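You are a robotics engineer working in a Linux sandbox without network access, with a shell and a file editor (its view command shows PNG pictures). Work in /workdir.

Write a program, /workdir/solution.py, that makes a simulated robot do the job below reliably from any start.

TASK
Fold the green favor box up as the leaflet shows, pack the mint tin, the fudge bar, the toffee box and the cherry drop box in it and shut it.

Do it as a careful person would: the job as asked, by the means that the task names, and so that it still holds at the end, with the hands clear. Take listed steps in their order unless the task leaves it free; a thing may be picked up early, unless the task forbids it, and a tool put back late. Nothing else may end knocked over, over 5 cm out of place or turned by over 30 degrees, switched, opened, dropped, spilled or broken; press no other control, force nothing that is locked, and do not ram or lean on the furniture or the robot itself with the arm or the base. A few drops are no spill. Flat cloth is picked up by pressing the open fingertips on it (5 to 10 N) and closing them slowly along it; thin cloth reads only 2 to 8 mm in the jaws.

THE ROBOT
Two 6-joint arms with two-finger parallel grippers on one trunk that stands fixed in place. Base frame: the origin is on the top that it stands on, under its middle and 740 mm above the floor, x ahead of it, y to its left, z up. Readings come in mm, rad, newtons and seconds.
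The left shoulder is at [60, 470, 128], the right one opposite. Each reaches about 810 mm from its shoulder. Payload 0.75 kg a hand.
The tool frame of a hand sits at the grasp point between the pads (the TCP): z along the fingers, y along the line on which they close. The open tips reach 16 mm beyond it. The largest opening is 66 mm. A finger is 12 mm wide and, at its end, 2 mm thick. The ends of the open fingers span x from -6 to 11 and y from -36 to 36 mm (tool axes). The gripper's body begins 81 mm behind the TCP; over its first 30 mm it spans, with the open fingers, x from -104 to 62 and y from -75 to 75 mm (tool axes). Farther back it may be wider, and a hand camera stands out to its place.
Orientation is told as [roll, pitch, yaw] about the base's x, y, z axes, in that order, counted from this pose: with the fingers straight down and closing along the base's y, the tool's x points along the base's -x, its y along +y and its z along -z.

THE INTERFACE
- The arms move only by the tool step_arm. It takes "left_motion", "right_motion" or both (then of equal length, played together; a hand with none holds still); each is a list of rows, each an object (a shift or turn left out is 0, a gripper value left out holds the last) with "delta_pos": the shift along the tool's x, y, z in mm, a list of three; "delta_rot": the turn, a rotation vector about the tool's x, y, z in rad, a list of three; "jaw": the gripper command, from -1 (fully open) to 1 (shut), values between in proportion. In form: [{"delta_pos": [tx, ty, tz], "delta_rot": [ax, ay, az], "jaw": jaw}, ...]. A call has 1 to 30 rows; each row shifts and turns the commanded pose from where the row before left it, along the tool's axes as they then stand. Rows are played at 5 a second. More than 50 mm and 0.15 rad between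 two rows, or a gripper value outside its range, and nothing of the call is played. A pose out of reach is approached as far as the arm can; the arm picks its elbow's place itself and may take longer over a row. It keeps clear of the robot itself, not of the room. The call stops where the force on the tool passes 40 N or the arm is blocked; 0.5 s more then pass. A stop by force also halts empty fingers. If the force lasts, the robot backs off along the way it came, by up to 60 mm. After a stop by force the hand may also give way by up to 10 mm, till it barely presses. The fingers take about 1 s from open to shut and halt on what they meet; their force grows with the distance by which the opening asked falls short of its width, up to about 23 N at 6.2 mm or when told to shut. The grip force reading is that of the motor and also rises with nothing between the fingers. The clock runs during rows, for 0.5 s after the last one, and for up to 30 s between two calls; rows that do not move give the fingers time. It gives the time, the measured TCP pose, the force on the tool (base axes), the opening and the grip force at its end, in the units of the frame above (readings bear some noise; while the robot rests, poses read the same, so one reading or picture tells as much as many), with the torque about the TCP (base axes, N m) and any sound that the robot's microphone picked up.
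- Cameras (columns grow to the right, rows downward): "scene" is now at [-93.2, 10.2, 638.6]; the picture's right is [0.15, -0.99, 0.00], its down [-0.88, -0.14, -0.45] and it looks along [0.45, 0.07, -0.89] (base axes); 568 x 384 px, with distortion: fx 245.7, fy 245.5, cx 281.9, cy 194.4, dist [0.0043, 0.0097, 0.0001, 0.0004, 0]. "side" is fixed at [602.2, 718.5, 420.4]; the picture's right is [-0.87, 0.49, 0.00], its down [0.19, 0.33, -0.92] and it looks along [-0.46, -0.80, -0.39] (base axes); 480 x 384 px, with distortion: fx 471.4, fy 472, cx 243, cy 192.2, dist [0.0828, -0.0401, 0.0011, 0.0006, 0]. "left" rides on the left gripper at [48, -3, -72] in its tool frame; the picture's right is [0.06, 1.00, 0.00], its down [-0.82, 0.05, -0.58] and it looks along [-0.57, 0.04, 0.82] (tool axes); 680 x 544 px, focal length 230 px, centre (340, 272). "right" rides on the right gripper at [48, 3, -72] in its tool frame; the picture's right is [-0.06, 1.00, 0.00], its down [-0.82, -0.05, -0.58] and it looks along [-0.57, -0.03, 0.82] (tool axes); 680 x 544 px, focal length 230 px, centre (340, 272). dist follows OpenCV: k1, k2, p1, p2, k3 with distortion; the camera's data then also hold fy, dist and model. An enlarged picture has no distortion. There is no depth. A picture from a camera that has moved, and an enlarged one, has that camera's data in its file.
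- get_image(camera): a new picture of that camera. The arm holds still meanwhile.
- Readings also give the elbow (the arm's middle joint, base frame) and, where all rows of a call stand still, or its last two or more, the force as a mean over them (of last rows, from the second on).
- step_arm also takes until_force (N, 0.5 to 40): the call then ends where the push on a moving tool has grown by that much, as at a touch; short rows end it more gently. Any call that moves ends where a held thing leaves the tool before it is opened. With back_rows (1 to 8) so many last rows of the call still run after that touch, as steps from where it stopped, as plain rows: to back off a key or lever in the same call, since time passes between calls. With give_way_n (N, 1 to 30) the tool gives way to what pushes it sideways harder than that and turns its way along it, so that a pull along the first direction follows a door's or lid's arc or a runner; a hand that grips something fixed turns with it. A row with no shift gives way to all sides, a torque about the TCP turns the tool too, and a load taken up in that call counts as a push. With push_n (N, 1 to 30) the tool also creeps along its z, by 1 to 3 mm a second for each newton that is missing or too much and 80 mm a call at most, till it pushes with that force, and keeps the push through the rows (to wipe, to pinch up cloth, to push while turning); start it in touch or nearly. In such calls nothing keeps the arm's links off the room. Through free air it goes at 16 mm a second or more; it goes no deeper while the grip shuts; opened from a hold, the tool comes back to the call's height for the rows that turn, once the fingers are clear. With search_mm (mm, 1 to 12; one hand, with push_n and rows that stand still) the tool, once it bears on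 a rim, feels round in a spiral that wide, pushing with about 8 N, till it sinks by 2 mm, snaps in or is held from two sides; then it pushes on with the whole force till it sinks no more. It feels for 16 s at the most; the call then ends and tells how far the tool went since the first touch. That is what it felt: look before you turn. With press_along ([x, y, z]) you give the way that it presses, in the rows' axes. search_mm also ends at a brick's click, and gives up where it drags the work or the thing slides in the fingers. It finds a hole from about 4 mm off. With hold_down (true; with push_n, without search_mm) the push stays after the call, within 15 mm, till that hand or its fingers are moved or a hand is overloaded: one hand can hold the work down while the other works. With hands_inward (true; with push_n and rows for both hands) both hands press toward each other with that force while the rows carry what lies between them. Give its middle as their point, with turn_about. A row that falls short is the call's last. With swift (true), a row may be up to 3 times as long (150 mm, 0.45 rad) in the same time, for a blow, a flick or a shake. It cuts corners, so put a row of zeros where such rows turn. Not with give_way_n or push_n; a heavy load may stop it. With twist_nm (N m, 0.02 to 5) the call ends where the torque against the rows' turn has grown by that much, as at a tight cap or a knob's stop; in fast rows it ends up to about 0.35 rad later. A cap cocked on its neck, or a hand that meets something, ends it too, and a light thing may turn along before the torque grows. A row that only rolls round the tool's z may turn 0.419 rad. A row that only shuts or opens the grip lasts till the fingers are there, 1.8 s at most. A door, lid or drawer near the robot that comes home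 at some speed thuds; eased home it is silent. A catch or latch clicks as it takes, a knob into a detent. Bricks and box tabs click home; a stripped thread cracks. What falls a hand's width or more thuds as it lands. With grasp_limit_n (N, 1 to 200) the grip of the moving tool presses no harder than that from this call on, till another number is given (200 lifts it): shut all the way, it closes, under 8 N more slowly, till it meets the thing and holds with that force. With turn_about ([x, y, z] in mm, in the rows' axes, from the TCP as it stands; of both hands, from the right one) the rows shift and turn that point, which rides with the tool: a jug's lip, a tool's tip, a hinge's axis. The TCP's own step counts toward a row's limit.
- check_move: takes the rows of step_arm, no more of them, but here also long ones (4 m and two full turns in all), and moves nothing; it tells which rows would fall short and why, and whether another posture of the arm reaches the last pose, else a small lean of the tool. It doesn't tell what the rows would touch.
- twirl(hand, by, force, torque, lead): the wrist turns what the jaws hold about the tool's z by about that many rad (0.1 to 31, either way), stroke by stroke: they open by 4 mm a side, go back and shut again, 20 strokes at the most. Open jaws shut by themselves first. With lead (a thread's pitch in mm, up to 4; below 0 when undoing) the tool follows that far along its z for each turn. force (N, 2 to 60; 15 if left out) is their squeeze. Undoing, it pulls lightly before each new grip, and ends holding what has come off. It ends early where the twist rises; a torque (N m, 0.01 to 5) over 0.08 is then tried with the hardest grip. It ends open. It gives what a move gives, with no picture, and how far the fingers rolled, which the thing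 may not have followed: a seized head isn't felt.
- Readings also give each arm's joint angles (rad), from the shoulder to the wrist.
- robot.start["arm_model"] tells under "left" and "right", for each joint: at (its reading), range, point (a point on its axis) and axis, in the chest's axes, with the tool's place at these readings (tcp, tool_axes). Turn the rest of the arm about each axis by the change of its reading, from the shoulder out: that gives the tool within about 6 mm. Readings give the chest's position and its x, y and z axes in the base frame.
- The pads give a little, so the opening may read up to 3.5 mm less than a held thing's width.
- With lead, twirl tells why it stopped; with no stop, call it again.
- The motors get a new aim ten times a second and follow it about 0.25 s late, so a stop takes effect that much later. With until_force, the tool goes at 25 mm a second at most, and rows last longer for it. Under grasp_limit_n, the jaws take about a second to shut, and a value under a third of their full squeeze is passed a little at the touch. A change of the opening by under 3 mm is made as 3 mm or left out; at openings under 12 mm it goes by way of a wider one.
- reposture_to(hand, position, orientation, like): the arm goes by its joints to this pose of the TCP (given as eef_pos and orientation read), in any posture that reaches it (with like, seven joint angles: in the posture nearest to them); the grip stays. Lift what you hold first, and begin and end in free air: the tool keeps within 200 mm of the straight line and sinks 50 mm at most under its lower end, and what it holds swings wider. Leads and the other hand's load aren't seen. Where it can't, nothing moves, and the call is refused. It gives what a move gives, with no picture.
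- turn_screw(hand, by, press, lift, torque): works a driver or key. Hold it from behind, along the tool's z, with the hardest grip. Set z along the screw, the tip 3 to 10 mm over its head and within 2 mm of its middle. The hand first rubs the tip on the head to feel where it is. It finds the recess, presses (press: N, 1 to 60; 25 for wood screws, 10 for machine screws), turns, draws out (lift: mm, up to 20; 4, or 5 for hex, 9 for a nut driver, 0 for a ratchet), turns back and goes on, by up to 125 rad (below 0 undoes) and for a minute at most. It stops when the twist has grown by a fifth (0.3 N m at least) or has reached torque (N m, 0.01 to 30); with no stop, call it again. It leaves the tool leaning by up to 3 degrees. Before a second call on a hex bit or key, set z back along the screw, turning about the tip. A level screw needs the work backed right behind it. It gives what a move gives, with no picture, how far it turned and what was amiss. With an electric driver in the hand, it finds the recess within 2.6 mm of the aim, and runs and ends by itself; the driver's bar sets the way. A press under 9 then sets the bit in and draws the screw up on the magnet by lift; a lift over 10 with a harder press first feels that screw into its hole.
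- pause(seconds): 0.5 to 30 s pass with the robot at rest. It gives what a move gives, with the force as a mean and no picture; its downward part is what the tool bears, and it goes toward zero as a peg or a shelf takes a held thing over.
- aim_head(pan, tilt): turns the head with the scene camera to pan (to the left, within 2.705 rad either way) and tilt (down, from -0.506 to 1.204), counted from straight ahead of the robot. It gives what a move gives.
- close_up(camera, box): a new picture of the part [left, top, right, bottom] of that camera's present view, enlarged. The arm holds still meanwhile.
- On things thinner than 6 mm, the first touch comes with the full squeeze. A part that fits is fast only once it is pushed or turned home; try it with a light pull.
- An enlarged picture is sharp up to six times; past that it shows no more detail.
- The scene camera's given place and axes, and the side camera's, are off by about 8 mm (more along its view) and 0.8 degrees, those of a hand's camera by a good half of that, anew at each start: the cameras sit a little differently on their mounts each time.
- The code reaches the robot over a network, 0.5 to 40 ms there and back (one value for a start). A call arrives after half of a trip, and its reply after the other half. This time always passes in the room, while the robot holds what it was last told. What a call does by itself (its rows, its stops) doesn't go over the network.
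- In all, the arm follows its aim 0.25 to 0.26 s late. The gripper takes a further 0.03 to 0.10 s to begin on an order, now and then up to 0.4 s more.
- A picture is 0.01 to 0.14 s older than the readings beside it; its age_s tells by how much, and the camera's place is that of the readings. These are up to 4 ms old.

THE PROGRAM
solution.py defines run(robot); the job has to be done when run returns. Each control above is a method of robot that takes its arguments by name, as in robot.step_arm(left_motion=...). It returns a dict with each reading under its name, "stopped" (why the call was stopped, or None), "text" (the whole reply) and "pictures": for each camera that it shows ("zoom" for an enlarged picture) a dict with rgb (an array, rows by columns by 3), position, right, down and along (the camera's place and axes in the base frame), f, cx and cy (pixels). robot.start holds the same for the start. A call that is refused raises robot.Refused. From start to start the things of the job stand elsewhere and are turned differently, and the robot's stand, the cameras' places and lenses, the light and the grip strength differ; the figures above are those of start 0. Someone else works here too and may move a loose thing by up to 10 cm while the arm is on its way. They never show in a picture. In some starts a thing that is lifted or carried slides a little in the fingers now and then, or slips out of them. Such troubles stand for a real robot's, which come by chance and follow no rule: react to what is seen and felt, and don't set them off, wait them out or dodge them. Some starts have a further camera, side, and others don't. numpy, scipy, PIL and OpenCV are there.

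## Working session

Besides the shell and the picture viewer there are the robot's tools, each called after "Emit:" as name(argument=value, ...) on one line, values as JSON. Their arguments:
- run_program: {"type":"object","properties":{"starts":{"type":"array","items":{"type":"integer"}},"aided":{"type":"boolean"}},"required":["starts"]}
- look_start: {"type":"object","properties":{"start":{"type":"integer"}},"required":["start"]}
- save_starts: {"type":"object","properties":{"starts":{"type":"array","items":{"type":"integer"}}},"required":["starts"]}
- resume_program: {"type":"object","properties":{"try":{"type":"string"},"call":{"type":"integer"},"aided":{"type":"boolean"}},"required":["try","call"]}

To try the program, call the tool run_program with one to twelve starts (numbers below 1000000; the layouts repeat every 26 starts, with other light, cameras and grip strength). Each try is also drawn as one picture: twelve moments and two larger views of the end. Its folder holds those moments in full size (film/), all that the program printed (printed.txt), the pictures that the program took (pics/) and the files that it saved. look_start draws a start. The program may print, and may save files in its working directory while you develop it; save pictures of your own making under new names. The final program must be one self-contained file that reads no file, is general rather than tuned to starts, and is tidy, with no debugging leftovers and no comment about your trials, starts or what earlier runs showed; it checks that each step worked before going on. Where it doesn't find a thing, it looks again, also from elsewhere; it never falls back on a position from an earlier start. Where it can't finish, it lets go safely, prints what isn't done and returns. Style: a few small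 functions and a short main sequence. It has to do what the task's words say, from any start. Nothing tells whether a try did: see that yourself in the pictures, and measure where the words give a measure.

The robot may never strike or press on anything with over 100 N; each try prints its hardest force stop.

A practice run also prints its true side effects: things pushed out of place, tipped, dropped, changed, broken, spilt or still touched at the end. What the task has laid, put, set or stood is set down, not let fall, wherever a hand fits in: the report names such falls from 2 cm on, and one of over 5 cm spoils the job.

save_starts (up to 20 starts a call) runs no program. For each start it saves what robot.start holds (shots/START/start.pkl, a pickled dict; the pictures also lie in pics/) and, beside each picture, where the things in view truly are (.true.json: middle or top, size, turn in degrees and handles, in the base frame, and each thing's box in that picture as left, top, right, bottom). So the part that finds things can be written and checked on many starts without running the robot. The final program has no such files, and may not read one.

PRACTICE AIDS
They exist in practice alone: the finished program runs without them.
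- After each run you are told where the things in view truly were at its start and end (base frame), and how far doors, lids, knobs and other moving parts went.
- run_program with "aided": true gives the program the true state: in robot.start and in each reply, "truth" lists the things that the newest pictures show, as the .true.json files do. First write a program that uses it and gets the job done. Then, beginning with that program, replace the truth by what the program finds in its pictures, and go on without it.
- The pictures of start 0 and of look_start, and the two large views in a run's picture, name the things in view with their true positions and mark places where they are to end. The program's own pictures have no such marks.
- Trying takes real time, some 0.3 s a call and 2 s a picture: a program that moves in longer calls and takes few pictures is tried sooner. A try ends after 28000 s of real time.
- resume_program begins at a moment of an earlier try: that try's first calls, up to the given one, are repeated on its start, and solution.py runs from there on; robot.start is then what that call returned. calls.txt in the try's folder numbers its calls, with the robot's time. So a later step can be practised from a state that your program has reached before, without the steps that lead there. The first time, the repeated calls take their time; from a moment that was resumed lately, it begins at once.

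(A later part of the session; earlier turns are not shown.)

```bash
cd /workdir; grep -nE '"""' solution.py | cut -c1-190
```

```text
1:"""Folds the green favor box as its leaflet shows, packs the four sweets in it and shuts it.
5:"""
20:    """A step did not work."""
41:    """The pose of a small shift and a rotation vector."""
65:    """Each panel's parent, a point and the axis of its crease, and its outline on the flat blank."""
99:    """How each panel has moved from the flat blank, in the box frame, at these fold angles."""
112:    """Points along the cut edges: panel number, place on the blank, outward normal, and whether
113:    a neighbour lies against that edge while the blank is flat."""
140:    """Which of the points some other panel hides from the eye."""
160:    """The corners of a sweet whose place is x, y and the bearing of its length."""
183:    """An arm's kinematics as its motors see them."""
209:        """The joint angles next to q at which forward gives the goal, and by how much that is missed."""
228:    """The gains that take out a camera's cast: they give the greenest large part of its picture the card's colour."""
256:        """The convex outlines of the things whose hue against the table's white lies in a range: as far as
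257:        that hue reaches, pale or vivid, and as far as their sharp edges do, since glare may bleach them."""
282:    """Unit normals in the picture of edges through pixels and along, pointing to outward's side."""
289:    """How far along each normal the image falls most steeply, and how steeply per pixel."""
300:    """Points on the outline of the fingers' ends, and at each the way along it and the way out of the finger."""
308:    """A Kalman filter over the errors of the arms and the cameras, the box's pose and its fold angles."""
329:        """Forgets what is known of these numbers, down to the given spread."""
347:        """The true pose of the middle between the fingers' ends at these motor angles."""
355:        """The derivatives of a function of the state, by the state's numbers under these keys."""
365:        """Updates the state from edges sought over ever shorter reaches (pixels); gives the share that fit.
366:        measure(reach) gives each edge's offset, its derivatives, and the number of edges sought."""
382:    """A picture, and where its camera truly was as far as the belief knows."""
402:        """The box's cut edges in sight: their numbers, a function for their pixels, and their normals."""
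450:        """Shifts the camera on its mount to where the fingers' outline is darkest within and lightest outside."""
460:        """Steps each loose number of the box to where its shape covers the most green and the least ground.
461:        Gives how much of the green in sight that explains."""
497:        """The image laid onto the plane z = 0 of a frame: rows run along its x, columns along its y."""
504:    """Where the flat blank lies (x, y, yaw), from its green shape, and how well that matches."""
517:    """How well the best patch of a sweet's colour matches its shape between two heights (0 to 1), and its place."""
538:    """Where the table ends along a bearing, within a strip about a point."""
552:    """A pose of the fingertips. The hand leans from upright toward a bearing. At roll 0 the fingers close
553:    across that bearing, with the camera underneath."""
558:    """Plans in true poses of the fingertips and leads the soft joints by what their friction holds back."""
573:        """Takes the measured pose as the commanded one, as the robot does at the start and after a stop."""
590:        """The sign of the box's y on this arm's side."""
594:        """A grasp in the box frame, told as for the left hand and mirrored for the right. With the gap
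595:        between the fingers given as lower, the point is that of the lower finger."""
607:        """The joint angles for a goal with the forearm turned least."""
619:        """The row that takes the joints to q, with the fingertips pushing with a force (N) on what they touch."""
656:        """Plays each arm's list of joint angles and pushes. Card that slips from the fingers is no cause to stop."""
676:        """Leads each arm through its list of poses, at a speed in mm/s. The fingers go to their gap at
677:        once; the push (N, per arm) is reached by the end of the first stretch."""
692:        """Takes arms by their joints to poses in free air, and learns there how far they sag."""
704:        """Whether the arm passes through these poses without meeting the robot itself."""
714:        """Corrects the commands of hands in free air till they stand at their goals."""
738:        """A new picture, enlarged to a box if one is given. A camera's first one sets its colour balance."""
751:        """The head's picture, enlarged to the part that shows the points if any are given."""
763:    """A pose of the fingertips. Upright, the fingers point down and close along x, with the camera on the
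764:    arm's own side. The hand is rolled about the fingers, then leant out to that side and ahead to +x."""
779:    """Learns where the fingertips and the cameras truly are, from views of the flat blank."""
814:    """A point of a panel that has turned up by an angle about centre, as (outward, up), or one below it."""
820:    """The name of that one of a pair of panels which lies on an arm's side."""
833:    """Sets fingertips down on the card."""
845:    """Takes hands aside, out of the head's sight of the box."""
871:    """Finds the box anew, from the head or an arm, folded about as in the one of these guesses that fits best."""
892:    """Whether the box stands straight ahead at this distance and bearing."""
903:    """Slides the flat blank under the fingertips till its front wall hangs squarely over the far edge."""
925:    """Folds the front wall up with a finger from under its overhang, and past upright so that it stays."""
950:    """The box's way, as x, y and yaw, by the middle of the table where it has room to turn."""
957:    """Takes the box by its front wall and slides it round, till its lid hangs over the far edge."""
978:    """Folds the back wall up, and past upright, by a wing of the overhanging lid."""
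1013:    """Pinches the front wall, holding it upright and the box on the table."""
1026:    """Sweeps an ear inward, far enough that it springs back to square."""
1050:    """Draws the box back from the edge and folds the ears that are still out."""
1073:    """Draws the back wall upright again by an ear: the inner walls roll over only between upright walls."""
1092:    """Raises an outer wall and rolls its inner wall over the ears. The other hand holds the box, and tilts
1093:    it about its far end, the heel, to let a finger under the card."""
1113:    """Squeezes rolled walls and leans inward, so that the inner fingertips drive the tabs into their slots."""
1148:    """Presses the rolled walls home."""
1171:    """The upright grasp across a sweet that lies at x, y with its length along a bearing."""
1176:    """The least shift and turn from one place of a sweet to another."""
1182:    """Pairs of views of the table on either side of the box: from the head, then from the hands."""
1195:    """Whether a place is on the table, and neither in the box nor under the robot's trunk."""
1201:    """Finds sweets on the table. A sight of one near its known place only confirms that place."""
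1218:    """The exact place of a sweet under an open hand, if it still lies about where it was."""
1232:    """Points of the table that the card and the folding hands will pass over."""
1241:    """The distance between a sweet's outline and the nearest of the points."""
1247:    """The nearest place in easy reach where a sweet has room."""
1258:    """Slides a sweet along under the fingertips, lowering them in small steps whenever it does not bear them."""
1271:    """A pose of the fingertips on a sweet: at its middle, or toward its outer end if the arm's base is too near."""
1286:    """Slides a sweet to a free spot, away from the arm's base or whatever else leaves the hand no room."""
1306:    """The grasp on a sweet that turns the wrist least on the way to its next place, if the arm can make one."""
1316:    """Whether another sweet or a wall of the box stands where the open fingers would go."""
1330:    """Grips a sweet and lifts it a little."""
1350:    """Lets a held sweet down at a spot, allowing for how it sits in the fingers."""
1371:    """Moves the sweets that lie where the box will be folded."""
1391:    """Pushes a sweet in the box against the back wall with the shut fingers."""
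1400:    """A sweet's place in the box frame, if it lies in the box. Only its top is lit there."""
1409:    """Slides a sweet that lies amiss in the box to its place, by way of the front row."""
1423:    """The height at which a sweet is let go: over the floor, or over another sweet that lies in its place."""
1450:    """Whether a sweet lies clear of where the tuck and the wings go, and in its row unless it was slid already."""
1467:    """A pose told on the flat blank, as it rides on a panel when the box is folded to these angles."""
1473:    """The pinch on the tuck or a wing."""
1479:    """The pose with one fingertip on the lid and the other beyond a flap's crease."""
1488:    """The slant and the gap with which fingers over a crease hold its flap at an angle."""
1502:    """Bends a flap just past square. It springs half way back, and so will bear on its wall in the box."""
1525:    """Creases the tuck and the wings, and brings the lid forward by the wings."""
1542:    """Holds the wings in and lowers the lid till they are between the side walls."""
1562:    """Holds the tuck in and lowers the lid home, with the other hand as a stop behind the box."""
1594:    """Takes the lid on from wherever it stands."""
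1604:    """Looks from above, then from the side: only there does a lid that is ajar show."""
1619:    """Lets go of whatever the hands are at. A sweet that is still in a hand is put back first."""
```

Emit:
run_program(starts=[20417,73391,118264,205583,271829,314160,398877,456123,540019,613452,707107,987654])

```text
start 20417: the program ran to its end; ended at 802 s after 544 calls; force stops 0; side effects: none; picture: runs/089_start20417/film.png
truly, at the start (base frame, mm): green favor box middle [220.0, -121.0, 2.0], turned 85.0 degrees; mint tin middle [80.0, -299.0, 9.0], turned 0.0 degrees; green favor box inside top [216.0, -121.0, 3.0], turned 85.0 degrees; fudge bar middle [235.0, -371.0, 9.0], turned -94.0 degrees; toffee box middle [225.0, 150.0, 9.0], turned 79.0 degrees; cherry drop box middle [113.0, 320.0, 9.0], turned 68.0 degrees; green favor box right front ear middle [308.0, -15.0, 2.0], turned to -0.0 degrees (shut 90.0, open 0.0); green favor box right inner wall middle [235.0, 57.0, 2.0], turned to 0.0 degrees (shut 90.0, open 0.0); green favor box right wall top middle [233.0, 28.0, 2.0], turned to 0.0 degrees (shut 90.0, open 0.0); green favor box right outer wall middle [230.0, -2.0, 2.0], turned to -0.0 degrees (shut 90.0, open 0.0); green favor box front wall middle [300.0, -128.0, 2.0], turned to 0.0 degrees (shut 90.0, open 0.0); green favor box right back ear middle [151.0, -2.0, 2.0], turned to 0.0 degrees (shut 90.0, open 0.0); green favor box left front ear middle [289.0, -241.0, 2.0], turned to -0.0 degrees (shut 90.0, open 0.0); green favor box left inner wall middle [205.0, -300.0, 2.0], turned to 0.0 degrees (shut 90.0, open 0.0); green favor box left wall top middle [207.0, -271.0, 2.0], turned to 0.0 degrees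 (shut 90.0, open 0.0); green favor box left outer wall middle [210.0, -241.0, 2.0], turned to -0.0 degrees (shut 90.0, open 0.0)
truly, at the end (base frame, mm): green favor box middle [239.0, 0.0, 2.0], turned -94.0 degrees; mint tin middle [268.0, -48.0, 12.0], turned -94.0 degrees; green favor box inside top [243.0, 0.0, 3.0], turned -94.0 degrees; fudge bar middle [276.0, 33.0, 12.0], turned -94.0 degrees; toffee box middle [233.0, 41.0, 12.0], turned 86.0 degrees; cherry drop box middle [224.0, -35.0, 12.0], turned 86.0 degrees; green favor box left wall top middle [246.0, 90.0, 55.0], turned to 88.2 degrees (shut 90.0, open 0.0); green favor box right wall top middle [232.0, -90.0, 55.0], turned to 90.9 degrees (shut 90.0, open 0.0); green favor box left outer wall middle [246.0, 93.0, 28.0], turned to 89.5 degrees (shut 90.0, open 0.0); green favor box right back ear middle [262.0, -92.0, 26.0], turned to 89.5 degrees (shut 90.0, open 0.0); green favor box left back ear middle [276.0, 88.0, 26.0], turned to 89.5 degrees (shut 90.0, open 0.0); green favor box right outer wall middle [232.0, -93.0, 28.0], turned to 89.5 degrees (shut 90.0, open 0.0); green favor box left inner wall middle [246.0, 86.0, 29.0], turned to 91.0 degrees (shut 90.0, open 0.0); green favor box left lid wing middle [245.0, 82.0, 33.0], turned to 88.8 degrees (shut 90.0, open 0.0); green favor box right inner wall middle [233.0, -86.0, 28.0], turned to 88.3 degrees (shut 90.0, open 0.0); green favor box right lid wing middle [233.0, -82.0, 33.0], turned to 88.8 degrees (shut 90.0, open 0.0)
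truly, parts that move: green favor box right front ear turns from 90 (shut) to 0 (open) degrees: -0 at the start, -47.6 to 156.5 on the way, 89.5 at the end; green favor box right inner wall turns from 90 (shut) to 0 (open) degrees: 0 at the start, 0 to 109.9 on the way, 88.3 at the end; green favor box right wall top turns from 90 (shut) to 0 (open) degrees: 0 at the start, 0 to 98 on the way, 90.9 at the end; green favor box right outer wall turns from 90 (shut) to 0 (open) degrees: -0 at the start, -0 to 90.5 on the way, 89.5 at the end; green favor box front wall turns from 90 (shut) to 0 (open) degrees: 0 at the start, 0 to 151.7 on the way, 89.1 at the end; green favor box right back ear turns from 90 (shut) to 0 (open) degrees: 0 at the start, -66.5 to 151.8 on the way, 89.5 at the end; green favor box left front ear turns from 90 (shut) to 0 (open) degrees: -0 at the start, -47.6 to 155.6 on the way, 89.5 at the end; green favor box left inner wall turns from 90 (shut) to 0 (open) degrees: 0 at the start, 0 to 109.5 on the way, 91 at the end
Trouble: the mint tin had to be drawn clear first
Trouble: the cherry drop box had to be drawn clear first
The box is folded, packed and shut.

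start 73391: the program ran to its end; ended at 767 s after 494 calls; force stops 0; side effects: none; picture: runs/089_start73391/film.png
truly, at the start (base frame, mm): green favor box middle [246.0, 55.0, 2.0], turned 97.0 degrees; mint tin middle [312.0, -305.0, 9.0], turned 10.0 degrees; green favor box inside top [242.0, 54.0, 3.0], turned 97.0 degrees; fudge bar middle [221.0, -240.0, 9.0], turned -165.0 degrees; toffee box middle [316.0, 339.0, 9.0], turned 43.0 degrees; cherry drop box middle [86.0, 256.0, 9.0], turned -15.0 degrees; green favor box left inner wall middle [268.0, -123.0, 2.0], turned to 0.0 degrees (shut 90.0, open 0.0); green favor box left front ear middle [339.0, -48.0, 2.0], turned to -0.0 degrees (shut 90.0, open 0.0); green favor box left wall top middle [265.0, -94.0, 2.0], turned to 0.0 degrees (shut 90.0, open 0.0); green favor box left outer wall middle [261.0, -64.0, 2.0], turned to -0.0 degrees (shut 90.0, open 0.0); green favor box left back ear middle [182.0, -68.0, 2.0], turned to 0.0 degrees (shut 90.0, open 0.0); green favor box right front ear middle [311.0, 177.0, 2.0], turned to -0.0 degrees (shut 90.0, open 0.0); green favor box front wall middle [326.0, 65.0, 2.0], turned to 0.0 degrees (shut 90.0, open 0.0); green favor box right wall top middle [227.0, 203.0, 2.0], turned to 0.0 degrees (shut 90.0, open 0.0); green favor box right outer wall middle [231.0, 174.0, 2.0], turned to -0.0 degrees (shut 90.0, open 0.0); green favor box right inner wall middle [224.0, 232.0, 2.0], turned to 0.0 degrees (shut 90.0, open 0.0)
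truly, at the end (base frame, mm): green favor box middle [233.0, 0.0, 2.0], turned -91.0 degrees; mint tin middle [264.0, -46.0, 12.0], turned 89.0 degrees; green favor box inside top [237.0, 0.0, 3.0], turned -91.0 degrees; fudge bar middle [268.0, 37.0, 12.0], turned -91.0 degrees; toffee box middle [224.0, 42.0, 12.0], turned -91.0 degrees; cherry drop box middle [221.0, -36.0, 12.0], turned -90.0 degrees; green favor box left wall top middle [234.0, 90.0, 55.0], turned to 90.3 degrees (shut 90.0, open 0.0); green favor box right wall top middle [231.0, -90.0, 55.0], turned to 88.4 degrees (shut 90.0, open 0.0); green favor box left outer wall middle [235.0, 93.0, 28.0], turned to 89.5 degrees (shut 90.0, open 0.0); green favor box left back ear middle [264.0, 89.0, 26.0], turned to 89.5 degrees (shut 90.0, open 0.0); green favor box right back ear middle [261.0, -91.0, 26.0], turned to 89.5 degrees (shut 90.0, open 0.0); green favor box left inner wall middle [234.0, 86.0, 29.0], turned to 89.0 degrees (shut 90.0, open 0.0); green favor box left lid wing middle [234.0, 82.0, 34.0], turned to 88.7 degrees (shut 90.0, open 0.0); green favor box right outer wall middle [231.0, -94.0, 28.0], turned to 89.5 degrees (shut 90.0, open 0.0); green favor box left front ear middle [204.0, 91.0, 27.0], turned to 89.5 degrees (shut 90.0, open 0.0); green favor box right inner wall middle [231.0, -87.0, 29.0], turned to 90.9 degrees (shut 90.0, open 0.0)
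truly, parts that move: green favor box left inner wall turns from 90 (shut) to 0 (open) degrees: 0 at the start, 0 to 110.1 on the way, 89 at the end; green favor box left front ear turns from 90 (shut) to 0 (open) degrees: -0 at the start, -22.3 to 156.5 on the way, 89.5 at the end; green favor box left wall top turns from 90 (shut) to 0 (open) degrees: 0 at the start, 0 to 98.9 on the way, 90.3 at the end; green favor box left outer wall turns from 90 (shut) to 0 (open) degrees: -0 at the start, -0 to 90.5 on the way, 89.5 at the end; green favor box left back ear turns from 90 (shut) to 0 (open) degrees: 0 at the start, -41.4 to 151.2 on the way, 89.5 at the end; green favor box right front ear turns from 90 (shut) to 0 (open) degrees: -0 at the start, -22.3 to 155.9 on the way, 89.5 at the end; green favor box front wall turns from 90 (shut) to 0 (open) degrees: 0 at the start, 0 to 144.2 on the way, 89 at the end; green favor box right wall top turns from 90 (shut) to 0 (open) degrees: 0 at the start, 0 to 98.4 on the way, 88.4 at the end
The box is folded, packed and shut.

start 118264: the program ran to its end; ended at 821 s after 556 calls; force stops 0; side effects: none; picture: runs/089_start118264/film.png
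truly, at the start (base frame, mm): green favor box middle [208.0, -30.0, 2.0], turned 90.0 degrees; mint tin middle [233.0, -315.0, 9.0], turned -48.0 degrees; green favor box inside top [204.0, -30.0, 3.0], turned 90.0 degrees; fudge bar middle [142.0, -334.0, 9.0], turned -105.0 degrees; toffee box middle [117.0, 328.0, 9.0], turned -106.0 degrees; cherry drop box middle [78.0, 213.0, 9.0], turned -122.0 degrees; green favor box right front ear middle [287.0, 84.0, 2.0], turned to -0.0 degrees (shut 90.0, open 0.0); green favor box left front ear middle [288.0, -143.0, 2.0], turned to -0.0 degrees (shut 90.0, open 0.0); green favor box right outer wall middle [208.0, 90.0, 2.0], turned to -0.0 degrees (shut 90.0, open 0.0); green favor box front wall middle [289.0, -30.0, 2.0], turned to 0.0 degrees (shut 90.0, open 0.0); green favor box right wall top middle [207.0, 120.0, 2.0], turned to 0.0 degrees (shut 90.0, open 0.0); green favor box right inner wall middle [207.0, 149.0, 2.0], turned to 0.0 degrees (shut 90.0, open 0.0); green favor box left inner wall middle [210.0, -209.0, 2.0], turned to 0.0 degrees (shut 90.0, open 0.0); green favor box left wall top middle [209.0, -180.0, 2.0], turned to 0.0 degrees (shut 90.0, open 0.0); green favor box left outer wall middle [209.0, -150.0, 2.0], turned to -0.0 degrees (shut 90.0, open 0.0); green favor box right back ear middle [129.0, 83.0, 2.0], turned to 0.0 degrees (shut 90.0, open 0.0)
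truly, at the end (base frame, mm): green favor box middle [240.0, 1.0, 2.0], turned -92.0 degrees; mint tin middle [270.0, -44.0, 12.0], turned -92.0 degrees; green favor box inside top [244.0, 0.0, 3.0], turned -92.0 degrees; fudge bar middle [276.0, 36.0, 12.0], turned -92.0 degrees; toffee box middle [232.0, 43.0, 12.0], turned -92.0 degrees; cherry drop box middle [227.0, -37.0, 12.0], turned -92.0 degrees; green favor box right wall top middle [237.0, -90.0, 55.0], turned to 90.7 degrees (shut 90.0, open 0.0); green favor box left wall top middle [243.0, 91.0, 55.0], turned to 89.5 degrees (shut 90.0, open 0.0); green favor box right back ear middle [266.0, -91.0, 26.0], turned to 89.5 degrees (shut 90.0, open 0.0); green favor box right outer wall middle [237.0, -93.0, 28.0], turned to 89.5 degrees (shut 90.0, open 0.0); green favor box left outer wall middle [243.0, 94.0, 28.0], turned to 89.5 degrees (shut 90.0, open 0.0); green favor box left back ear middle [273.0, 89.0, 26.0], turned to 89.5 degrees (shut 90.0, open 0.0); green favor box right inner wall middle [237.0, -86.0, 28.0], turned to 88.5 degrees (shut 90.0, open 0.0); green favor box right lid wing middle [237.0, -82.0, 33.0], turned to 88.8 degrees (shut 90.0, open 0.0); green favor box left inner wall middle [243.0, 87.0, 29.0], turned to 89.7 degrees (shut 90.0, open 0.0); green favor box left lid wing middle [243.0, 83.0, 33.0], turned to 88.8 degrees (shut 90.0, open 0.0)
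truly, parts that move: green favor box right front ear turns from 90 (shut) to 0 (open) degrees: -0 at the start, -38.7 to 155.5 on the way, 89.5 at the end; green favor box left front ear turns from 90 (shut) to 0 (open) degrees: -0 at the start, -38.7 to 156.4 on the way, 89.5 at the end; green favor box right outer wall turns from 90 (shut) to 0 (open) degrees: -0 at the start, -0.1 to 90.5 on the way, 89.5 at the end; green favor box front wall turns from 90 (shut) to 0 (open) degrees: 0 at the start, 0 to 149.3 on the way, 89 at the end; green favor box right wall top turns from 90 (shut) to 0 (open) degrees: 0 at the start, 0 to 98.3 on the way, 90.7 at the end; green favor box right inner wall turns from 90 (shut) to 0 (open) degrees: 0 at the start, 0 to 110.1 on the way, 88.5 at the end; green favor box left inner wall turns from 90 (shut) to 0 (open) degrees: 0 at the start, 0 to 109.5 on the way, 89.7 at the end; green favor box left wall top turns from 90 (shut) to 0 (open) degrees: 0 at the start, 0 to 99.1 on the way, 89.5 at the end
Trouble: the mint tin is not where it was
Trouble: the fudge bar had to be drawn clear first
Trouble: the toffee box had to be drawn clear first
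The box is folded, packed and shut.

start 205583: the program ran to its end; ended at 829 s after 578 calls; force stops 0; side effects: none; picture: runs/089_start205583/film.png
truly, at the start (base frame, mm): green favor box middle [223.0, -13.0, 2.0], turned 79.0 degrees; mint tin middle [277.0, -246.0, 9.0], turned 25.0 degrees; green favor box inside top [219.0, -13.0, 3.0], turned 79.0 degrees; fudge bar middle [107.0, -317.0, 9.0], turned -98.0 degrees; toffee box middle [136.0, 320.0, 9.0], turned 153.0 degrees; cherry drop box middle [287.0, 281.0, 9.0], turned 132.0 degrees; green favor box left front ear middle [278.0, -140.0, 2.0], turned to -0.0 degrees (shut 90.0, open 0.0); green favor box left outer wall middle [199.0, -131.0, 2.0], turned to -0.0 degrees (shut 90.0, open 0.0); green favor box left wall top middle [193.0, -160.0, 2.0], turned to 0.0 degrees (shut 90.0, open 0.0); green favor box front wall middle [301.0, -29.0, 2.0], turned to 0.0 degrees (shut 90.0, open 0.0); green favor box left inner wall middle [187.0, -189.0, 2.0], turned to 0.0 degrees (shut 90.0, open 0.0); green favor box right front ear middle [323.0, 82.0, 2.0], turned to -0.0 degrees (shut 90.0, open 0.0); green favor box right inner wall middle [258.0, 162.0, 2.0], turned to 0.0 degrees (shut 90.0, open 0.0); green favor box right wall top middle [252.0, 133.0, 2.0], turned to 0.0 degrees (shut 90.0, open 0.0); green favor box right outer wall middle [247.0, 104.0, 2.0], turned to -0.0 degrees (shut 90.0, open 0.0); green favor box left back ear middle [123.0, -109.0, 2.0], turned to 0.0 degrees (shut 90.0, open 0.0)
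truly, at the end (base frame, mm): green favor box middle [233.0, 1.0, 2.0], turned -94.0 degrees; mint tin middle [262.0, -47.0, 12.0], turned 86.0 degrees; green favor box inside top [237.0, 1.0, 3.0], turned -94.0 degrees; fudge bar middle [270.0, 34.0, 12.0], turned -94.0 degrees; toffee box middle [228.0, 43.0, 12.0], turned 87.0 degrees; cherry drop box middle [219.0, -35.0, 12.0], turned 87.0 degrees; green favor box left wall top middle [238.0, 91.0, 55.0], turned to 89.2 degrees (shut 90.0, open 0.0); green favor box right wall top middle [227.0, -89.0, 55.0], turned to 89.1 degrees (shut 90.0, open 0.0); green favor box left outer wall middle [239.0, 95.0, 28.0], turned to 89.5 degrees (shut 90.0, open 0.0); green favor box left back ear middle [268.0, 89.0, 26.0], turned to 89.5 degrees (shut 90.0, open 0.0); green favor box right back ear middle [257.0, -90.0, 26.0], turned to 89.5 degrees (shut 90.0, open 0.0); green favor box right outer wall middle [227.0, -92.0, 28.0], turned to 89.5 degrees (shut 90.0, open 0.0); green favor box left inner wall middle [238.0, 88.0, 29.0], turned to 90.0 degrees (shut 90.0, open 0.0); green favor box left lid wing middle [238.0, 84.0, 33.0], turned to 88.8 degrees (shut 90.0, open 0.0); green favor box left front ear middle [208.0, 93.0, 27.0], turned to 89.5 degrees (shut 90.0, open 0.0); green favor box right inner wall middle [227.0, -85.0, 29.0], turned to 90.2 degrees (shut 90.0, open 0.0)
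truly, parts that move: green favor box left front ear turns from 90 (shut) to 0 (open) degrees: -0 at the start, -28 to 153 on the way, 89.5 at the end; green favor box left outer wall turns from 90 (shut) to 0 (open) degrees: -0 at the start, -0 to 90.5 on the way, 89.5 at the end; green favor box left wall top turns from 90 (shut) to 0 (open) degrees: 0 at the start, 0 to 98.9 on the way, 89.2 at the end; green favor box front wall turns from 90 (shut) to 0 (open) degrees: 0 at the start, 0 to 146.9 on the way, 89 at the end; green favor box left inner wall turns from 90 (shut) to 0 (open) degrees: 0 at the start, 0 to 109.1 on the way, 90 at the end; green favor box right front ear turns from 90 (shut) to 0 (open) degrees: -0 at the start, -28 to 154.6 on the way, 89.5 at the end; green favor box right inner wall turns from 90 (shut) to 0 (open) degrees: 0 at the start, 0 to 101.6 on the way, 90.2 at the end; green favor box right wall top turns from 90 (shut) to 0 (open) degrees: 0 at the start, 0 to 98.3 on the way, 89.1 at the end
Trouble: the fudge bar had to be drawn clear first
Trouble: the toffee box had to be drawn clear first
The box is folded, packed and shut.

start 271829: the program ran to its end; ended at 756 s after 490 calls; force stops 0; side effects: none; picture: runs/089_start271829/film.png
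truly, at the start (base frame, mm): green favor box middle [241.0, -69.0, 2.0], turned 115.0 degrees; mint tin middle [166.0, -320.0, 9.0], turned -142.0 degrees; green favor box inside top [237.0, -71.0, 3.0], turned 115.0 degrees; fudge bar middle [268.0, -502.0, 9.0], turned -46.0 degrees; toffee box middle [283.0, 327.0, 9.0], turned 91.0 degrees; cherry drop box middle [113.0, 264.0, 9.0], turned 177.0 degrees; green favor box left inner wall middle [317.0, -231.0, 2.0], turned to 0.0 degrees (shut 90.0, open 0.0); green favor box left wall top middle [305.0, -205.0, 2.0], turned to 0.0 degrees (shut 90.0, open 0.0); green favor box left outer wall middle [292.0, -178.0, 2.0], turned to -0.0 degrees (shut 90.0, open 0.0); green favor box right front ear middle [264.0, 67.0, 2.0], turned to -0.0 degrees (shut 90.0, open 0.0); green favor box front wall middle [313.0, -35.0, 2.0], turned to 0.0 degrees (shut 90.0, open 0.0); green favor box left front ear middle [361.0, -138.0, 2.0], turned to -0.0 degrees (shut 90.0, open 0.0); green favor box left back ear middle [218.0, -206.0, 2.0], turned to 0.0 degrees (shut 90.0, open 0.0); green favor box right outer wall middle [189.0, 39.0, 2.0], turned to -0.0 degrees (shut 90.0, open 0.0); green favor box right wall top middle [177.0, 66.0, 2.0], turned to 0.0 degrees (shut 90.0, open 0.0); green favor box right inner wall middle [164.0, 93.0, 2.0], turned to 0.0 degrees (shut 90.0, open 0.0)
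truly, at the end (base frame, mm): green favor box middle [245.0, 2.0, 2.0], turned -92.0 degrees; mint tin middle [275.0, -43.0, 12.0], turned -92.0 degrees; green favor box inside top [249.0, 2.0, 3.0], turned -92.0 degrees; fudge bar middle [281.0, 38.0, 12.0], turned 88.0 degrees; toffee box middle [237.0, 45.0, 12.0], turned 89.0 degrees; cherry drop box middle [232.0, -37.0, 12.0], turned 88.0 degrees; green favor box left wall top middle [248.0, 93.0, 54.0], turned to 91.3 degrees (shut 90.0, open 0.0); green favor box right wall top middle [241.0, -88.0, 54.0], turned to 91.5 degrees (shut 90.0, open 0.0); green favor box left outer wall middle [248.0, 96.0, 28.0], turned to 89.5 degrees (shut 90.0, open 0.0); green favor box left back ear middle [278.0, 91.0, 26.0], turned to 89.5 degrees (shut 90.0, open 0.0); green favor box right back ear middle [271.0, -89.0, 26.0], turned to 89.5 degrees (shut 90.0, open 0.0); green favor box right outer wall middle [241.0, -91.0, 28.0], turned to 89.5 degrees (shut 90.0, open 0.0); green favor box left inner wall middle [248.0, 89.0, 28.0], turned to 88.0 degrees (shut 90.0, open 0.0); green favor box left lid wing middle [248.0, 85.0, 33.0], turned to 88.8 degrees (shut 90.0, open 0.0); green favor box left front ear middle [217.0, 94.0, 27.0], turned to 89.5 degrees (shut 90.0, open 0.0); green favor box right inner wall middle [241.0, -84.0, 28.0], turned to 87.7 degrees (shut 90.0, open 0.0)
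truly, parts that move: green favor box left inner wall turns from 90 (shut) to 0 (open) degrees: 0 at the start, 0 to 100.4 on the way, 88 at the end; green favor box left wall top turns from 90 (shut) to 0 (open) degrees: 0 at the start, 0 to 98.5 on the way, 91.3 at the end; green favor box left outer wall turns from 90 (shut) to 0 (open) degrees: -0 at the start, -0 to 90.5 on the way, 89.5 at the end; green favor box right front ear turns from 90 (shut) to 0 (open) degrees: -0 at the start, -33.1 to 154.9 on the way, 89.5 at the end; green favor box front wall turns from 90 (shut) to 0 (open) degrees: 0 at the start, 0 to 148 on the way, 89.1 at the end; green favor box left front ear turns from 90 (shut) to 0 (open) degrees: -0 at the start, -33.1 to 152.4 on the way, 89.5 at the end; green favor box left back ear turns from 90 (shut) to 0 (open) degrees: 0 at the start, -34.5 to 152.5 on the way, 89.5 at the end; green favor box right outer wall turns from 90 (shut) to 0 (open) degrees: -0 at the start, -0 to 90.5 on the way, 89.5 at the end
Trouble: the cherry drop box is not where it was
Trouble: the cherry drop box is not where it was
Trouble: the cherry drop box had to be drawn clear first
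The box is folded, packed and shut.

start 314160: the program ran to its end; ended at 797 s after 529 calls; force stops 0; side effects: none; picture: runs/089_start314160/film.png
truly, at the start (base frame, mm): green favor box middle [178.0, 5.0, 2.0], turned 67.0 degrees; mint tin middle [254.0, -357.0, 9.0], turned 57.0 degrees; green favor box inside top [174.0, 6.0, 3.0], turned 67.0 degrees; fudge bar middle [26.0, -249.0, 9.0], turned 147.0 degrees; toffee box middle [162.0, 310.0, 9.0], turned 91.0 degrees; cherry drop box middle [307.0, 250.0, 9.0], turned 17.0 degrees; green favor box right front ear middle [295.0, 78.0, 2.0], turned to -0.0 degrees (shut 90.0, open 0.0); green favor box right inner wall middle [248.0, 170.0, 2.0], turned to 0.0 degrees (shut 90.0, open 0.0); green favor box right wall top middle [236.0, 143.0, 2.0], turned to 0.0 degrees (shut 90.0, open 0.0); green favor box left front ear middle [206.0, -131.0, 2.0], turned to -0.0 degrees (shut 90.0, open 0.0); green favor box right outer wall middle [225.0, 115.0, 2.0], turned to -0.0 degrees (shut 90.0, open 0.0); green favor box front wall middle [252.0, -27.0, 2.0], turned to 0.0 degrees (shut 90.0, open 0.0); green favor box right back ear middle [149.0, 140.0, 2.0], turned to 0.0 degrees (shut 90.0, open 0.0); green favor box left outer wall middle [131.0, -106.0, 2.0], turned to -0.0 degrees (shut 90.0, open 0.0); green favor box left wall top middle [119.0, -133.0, 2.0], turned to 0.0 degrees (shut 90.0, open 0.0); green favor box left inner wall middle [108.0, -160.0, 2.0], turned to 0.0 degrees (shut 90.0, open 0.0)
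truly, at the end (base frame, mm): green favor box middle [235.0, 1.0, 2.0], turned -95.0 degrees; mint tin middle [264.0, -44.0, 12.0], turned 85.0 degrees; green favor box inside top [239.0, 1.0, 3.0], turned -95.0 degrees; fudge bar middle [273.0, 33.0, 12.0], turned 85.0 degrees; toffee box middle [228.0, 44.0, 12.0], turned 85.0 degrees; cherry drop box middle [221.0, -36.0, 12.0], turned 86.0 degrees; green favor box left wall top middle [242.0, 91.0, 55.0], turned to 89.4 degrees (shut 90.0, open 0.0); green favor box right wall top middle [228.0, -89.0, 55.0], turned to 90.9 degrees (shut 90.0, open 0.0); green favor box left outer wall middle [243.0, 95.0, 28.0], turned to 89.5 degrees (shut 90.0, open 0.0); green favor box right back ear middle [258.0, -91.0, 26.0], turned to 89.5 degrees (shut 90.0, open 0.0); green favor box left back ear middle [272.0, 89.0, 26.0], turned to 89.5 degrees (shut 90.0, open 0.0); green favor box right outer wall middle [228.0, -92.0, 28.0], turned to 89.5 degrees (shut 90.0, open 0.0); green favor box left inner wall middle [242.0, 87.0, 29.0], turned to 89.8 degrees (shut 90.0, open 0.0); green favor box left lid wing middle [242.0, 83.0, 33.0], turned to 88.8 degrees (shut 90.0, open 0.0); green favor box left front ear middle [212.0, 94.0, 27.0], turned to 89.5 degrees (shut 90.0, open 0.0); green favor box right inner wall middle [228.0, -85.0, 28.0], turned to 88.4 degrees (shut 90.0, open 0.0)
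truly, parts that move: green favor box right front ear turns from 90 (shut) to 0 (open) degrees: -0 at the start, -38.4 to 155.1 on the way, 89.5 at the end; green favor box right inner wall turns from 90 (shut) to 0 (open) degrees: 0 at the start, 0 to 110 on the way, 88.4 at the end; green favor box right wall top turns from 90 (shut) to 0 (open) degrees: 0 at the start, 0 to 98.5 on the way, 90.9 at the end; green favor box left front ear turns from 90 (shut) to 0 (open) degrees: -0 at the start, -38.4 to 154.4 on the way, 89.5 at the end; green favor box right outer wall turns from 90 (shut) to 0 (open) degrees: -0 at the start, -0 to 90.5 on the way, 89.5 at the end; green favor box front wall turns from 90 (shut) to 0 (open) degrees: 0 at the start, 0 to 149.3 on the way, 89.1 at the end; green favor box right back ear turns from 90 (shut) to 0 (open) degrees: 0 at the start, -58.3 to 150.4 on the way, 89.5 at the end; green favor box left outer wall turns from 90 (shut) to 0 (open) degrees: -0 at the start, -0 to 90.5 on the way, 89.5 at the end
The box is folded, packed and shut.

start 398877: the program ran to its end; ended at 766 s after 514 calls; force stops 0; side effects: none; picture: runs/089_start398877/film.png
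truly, at the start (base frame, mm): green favor box middle [264.0, -20.0, 2.0], turned 66.0 degrees; mint tin middle [285.0, -310.0, 9.0], turned -92.0 degrees; green favor box inside top [260.0, -19.0, 3.0], turned 66.0 degrees; fudge bar middle [313.0, -438.0, 9.0], turned -135.0 degrees; toffee box middle [54.0, 249.0, 9.0], turned -58.0 degrees; cherry drop box middle [202.0, 362.0, 9.0], turned -98.0 degrees; green favor box right wall top middle [325.0, 117.0, 2.0], turned to 0.0 degrees (shut 90.0, open 0.0); green favor box right inner wall middle [337.0, 144.0, 2.0], turned to 0.0 degrees (shut 90.0, open 0.0); green favor box right outer wall middle [313.0, 90.0, 2.0], turned to -0.0 degrees (shut 90.0, open 0.0); green favor box right front ear middle [382.0, 51.0, 2.0], turned to -0.0 degrees (shut 90.0, open 0.0); green favor box right back ear middle [237.0, 116.0, 2.0], turned to 0.0 degrees (shut 90.0, open 0.0); green favor box left front ear middle [290.0, -156.0, 2.0], turned to -0.0 degrees (shut 90.0, open 0.0); green favor box front wall middle [337.0, -53.0, 2.0], turned to 0.0 degrees (shut 90.0, open 0.0); green favor box back wall middle [190.0, 13.0, 2.0], turned to -0.0 degrees (shut 90.0, open 0.0); green favor box right lid wing middle [158.0, 137.0, 2.0], turned to 0.0 degrees (shut 90.0, open 0.0); green favor box left wall top middle [203.0, -157.0, 2.0], turned to 0.0 degrees (shut 90.0, open 0.0)
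truly, at the end (base frame, mm): green favor box middle [242.0, 2.0, 2.0], turned -93.0 degrees; mint tin middle [272.0, -42.0, 12.0], turned -93.0 degrees; green favor box inside top [246.0, 2.0, 3.0], turned -93.0 degrees; fudge bar middle [279.0, 39.0, 12.0], turned -93.0 degrees; toffee box middle [236.0, 44.0, 12.0], turned -94.0 degrees; cherry drop box middle [228.0, -34.0, 12.0], turned -92.0 degrees; green favor box left wall top middle [247.0, 92.0, 54.0], turned to 91.1 degrees (shut 90.0, open 0.0); green favor box right wall top middle [237.0, -88.0, 54.0], turned to 91.2 degrees (shut 90.0, open 0.0); green favor box left outer wall middle [248.0, 96.0, 28.0], turned to 89.5 degrees (shut 90.0, open 0.0); green favor box left back ear middle [277.0, 91.0, 26.0], turned to 89.5 degrees (shut 90.0, open 0.0); green favor box left lid wing middle [246.0, 85.0, 35.0], turned to 88.7 degrees (shut 90.0, open 0.0); green favor box right back ear middle [267.0, -89.0, 26.0], turned to 89.5 degrees (shut 90.0, open 0.0); green favor box left inner wall middle [247.0, 89.0, 28.0], turned to 88.1 degrees (shut 90.0, open 0.0); green favor box right outer wall middle [237.0, -91.0, 28.0], turned to 89.5 degrees (shut 90.0, open 0.0); green favor box left front ear middle [217.0, 94.0, 27.0], turned to 89.5 degrees (shut 90.0, open 0.0); green favor box right lid wing middle [237.0, -80.0, 35.0], turned to 88.7 degrees (shut 90.0, open 0.0)
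truly, parts that move: green favor box right wall top turns from 90 (shut) to 0 (open) degrees: 0 at the start, 0 to 98.5 on the way, 91.2 at the end; green favor box right inner wall turns from 90 (shut) to 0 (open) degrees: 0 at the start, 0 to 100.3 on the way, 88 at the end; green favor box right outer wall turns from 90 (shut) to 0 (open) degrees: -0 at the start, -0 to 90.5 on the way, 89.5 at the end; green favor box right front ear turns from 90 (shut) to 0 (open) degrees: -0 at the start, -25.7 to 151.6 on the way, 89.5 at the end; green favor box right back ear turns from 90 (shut) to 0 (open) degrees: 0 at the start, -73.2 to 153.6 on the way, 89.5 at the end; green favor box left front ear turns from 90 (shut) to 0 (open) degrees: -0 at the start, -25.7 to 155.1 on the way, 89.5 at the end; green favor box front wall turns from 90 (shut) to 0 (open) degrees: 0 at the start, 0 to 145.5 on the way, 89 at the end; green favor box back wall turns from 90 (shut) to 0 (open) degrees: -0 at the start, -0 to 159.3 on the way, 91.4 at the end
Trouble: the cherry drop box had to be drawn clear first
The box is folded, packed and shut.

start 456123: the program ran to its end; ended at 82 s after 77 calls; force stops 0; side effects: none; picture: runs/089_start456123/film.png
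truly, at the start (base frame, mm): green favor box middle [274.0, 98.0, 2.0], turned 115.0 degrees; mint tin middle [182.0, -308.0, 9.0], turned 54.0 degrees; green favor box inside top [271.0, 96.0, 3.0], turned 115.0 degrees; fudge bar middle [301.0, -346.0, 9.0], turned -158.0 degrees; toffee box middle [295.0, 372.0, 9.0], turned -5.0 degrees; cherry drop box middle [77.0, 316.0, 9.0], turned 61.0 degrees; green favor box left inner wall middle [351.0, -64.0, 2.0], turned to 0.0 degrees (shut 90.0, open 0.0); green favor box left wall top middle [338.0, -37.0, 2.0], turned to 0.0 degrees (shut 90.0, open 0.0); green favor box left outer wall middle [326.0, -10.0, 2.0], turned to -0.0 degrees (shut 90.0, open 0.0); green favor box left back ear middle [251.0, -38.0, 2.0], turned to 0.0 degrees (shut 90.0, open 0.0); green favor box left front ear middle [394.0, 30.0, 2.0], turned to -0.0 degrees (shut 90.0, open 0.0); green favor box left lid wing middle [173.0, -62.0, 2.0], turned to 0.0 degrees (shut 90.0, open 0.0); green favor box back wall middle [201.0, 64.0, 2.0], turned to -0.0 degrees (shut 90.0, open 0.0); green favor box right front ear middle [297.0, 235.0, 2.0], turned to -0.0 degrees (shut 90.0, open 0.0); green favor box front wall middle [347.0, 133.0, 2.0], turned to 0.0 degrees (shut 90.0, open 0.0); green favor box right outer wall middle [223.0, 207.0, 2.0], turned to -0.0 degrees (shut 90.0, open 0.0)
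truly, at the end (base frame, mm): green favor box middle [318.0, 7.0, 2.0], turned 92.0 degrees; mint tin middle [141.0, -282.0, 9.0], turned 90.0 degrees; green favor box inside top [314.0, 7.0, 3.0], turned 92.0 degrees; fudge bar middle [301.0, -346.0, 9.0], turned -158.0 degrees; toffee box middle [295.0, 372.0, 9.0], turned -5.0 degrees; cherry drop box middle [77.0, 316.0, 9.0], turned 61.0 degrees; green favor box right inner wall middle [310.0, 186.0, 2.0], turned to -0.0 degrees (shut 90.0, open 0.0); green favor box left inner wall middle [325.0, -172.0, 2.0], turned to -0.0 degrees (shut 90.0, open 0.0); green favor box right wall top middle [312.0, 157.0, 2.0], turned to 0.5 degrees (shut 90.0, open 0.0); green favor box left wall top middle [324.0, -143.0, 2.0], turned to 0.1 degrees (shut 90.0, open 0.0); green favor box right outer wall middle [313.0, 127.0, 2.0], turned to -0.0 degrees (shut 90.0, open 0.0); green favor box left outer wall middle [323.0, -113.0, 2.0], turned to 0.0 degrees (shut 90.0, open 0.0); green favor box right back ear middle [234.0, 117.0, 2.0], turned to 0.1 degrees (shut 90.0, open 0.0); green favor box left back ear middle [243.0, -109.0, 2.0], turned to 0.0 degrees (shut 90.0, open 0.0); green favor box right front ear middle [392.0, 124.0, 2.0], turned to 0.1 degrees (shut 90.0, open 0.0); green favor box left front ear middle [402.0, -103.0, 2.0], turned to 0.0 degrees (shut 90.0, open 0.0)
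truly, parts that move: green favor box left inner wall turns from 90 (shut) to 0 (open) degrees: 0 at the start, 0 to 0 on the way, -0 at the end; green favor box left wall top turns from 90 (shut) to 0 (open) degrees: 0 at the start, 0 to 0.1 on the way, 0.1 at the end; green favor box left outer wall turns from 90 (shut) to 0 (open) degrees: -0 at the start, -0 to -0 on the way, 0 at the end; green favor box left back ear turns from 90 (shut) to 0 (open) degrees: 0 at the start, 0 to 0 on the way, 0 at the end; green favor box left front ear turns from 90 (shut) to 0 (open) degrees: -0 at the start, -0 to -0 on the way, 0 at the end; green favor box left lid wing turns from 90 (shut) to 0 (open) degrees: 0 at the start, 0 to 0 on the way, 0 at the end; green favor box back wall turns from 90 (shut) to 0 (open) degrees: -0 at the start, -0 to -0 on the way, -0 at the end; green favor box right front ear turns from 90 (shut) to 0 (open) degrees: -0 at the start, -0 to 0.1 on the way, 0.1 at the end
Trouble: the right hand cannot reach [460. -21.  61.]
Trouble: the right hand cannot reach [460. -22.  61.]
Trouble: the right hand cannot reach [460. -22.  61.]
Stopped: no success in 3 tries. Not done: fold the front wall; turn the box round; fold the back wall; fold the ears; fold the side walls; lock the tabs; pack the mint tin; pack the fudge bar; pack the toffee box; pack the cherry drop box; shut the lid

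start 540019: the program ran to its end; ended at 744 s after 467 calls; force stops 0; side effects: none; picture: runs/089_start540019/film.png
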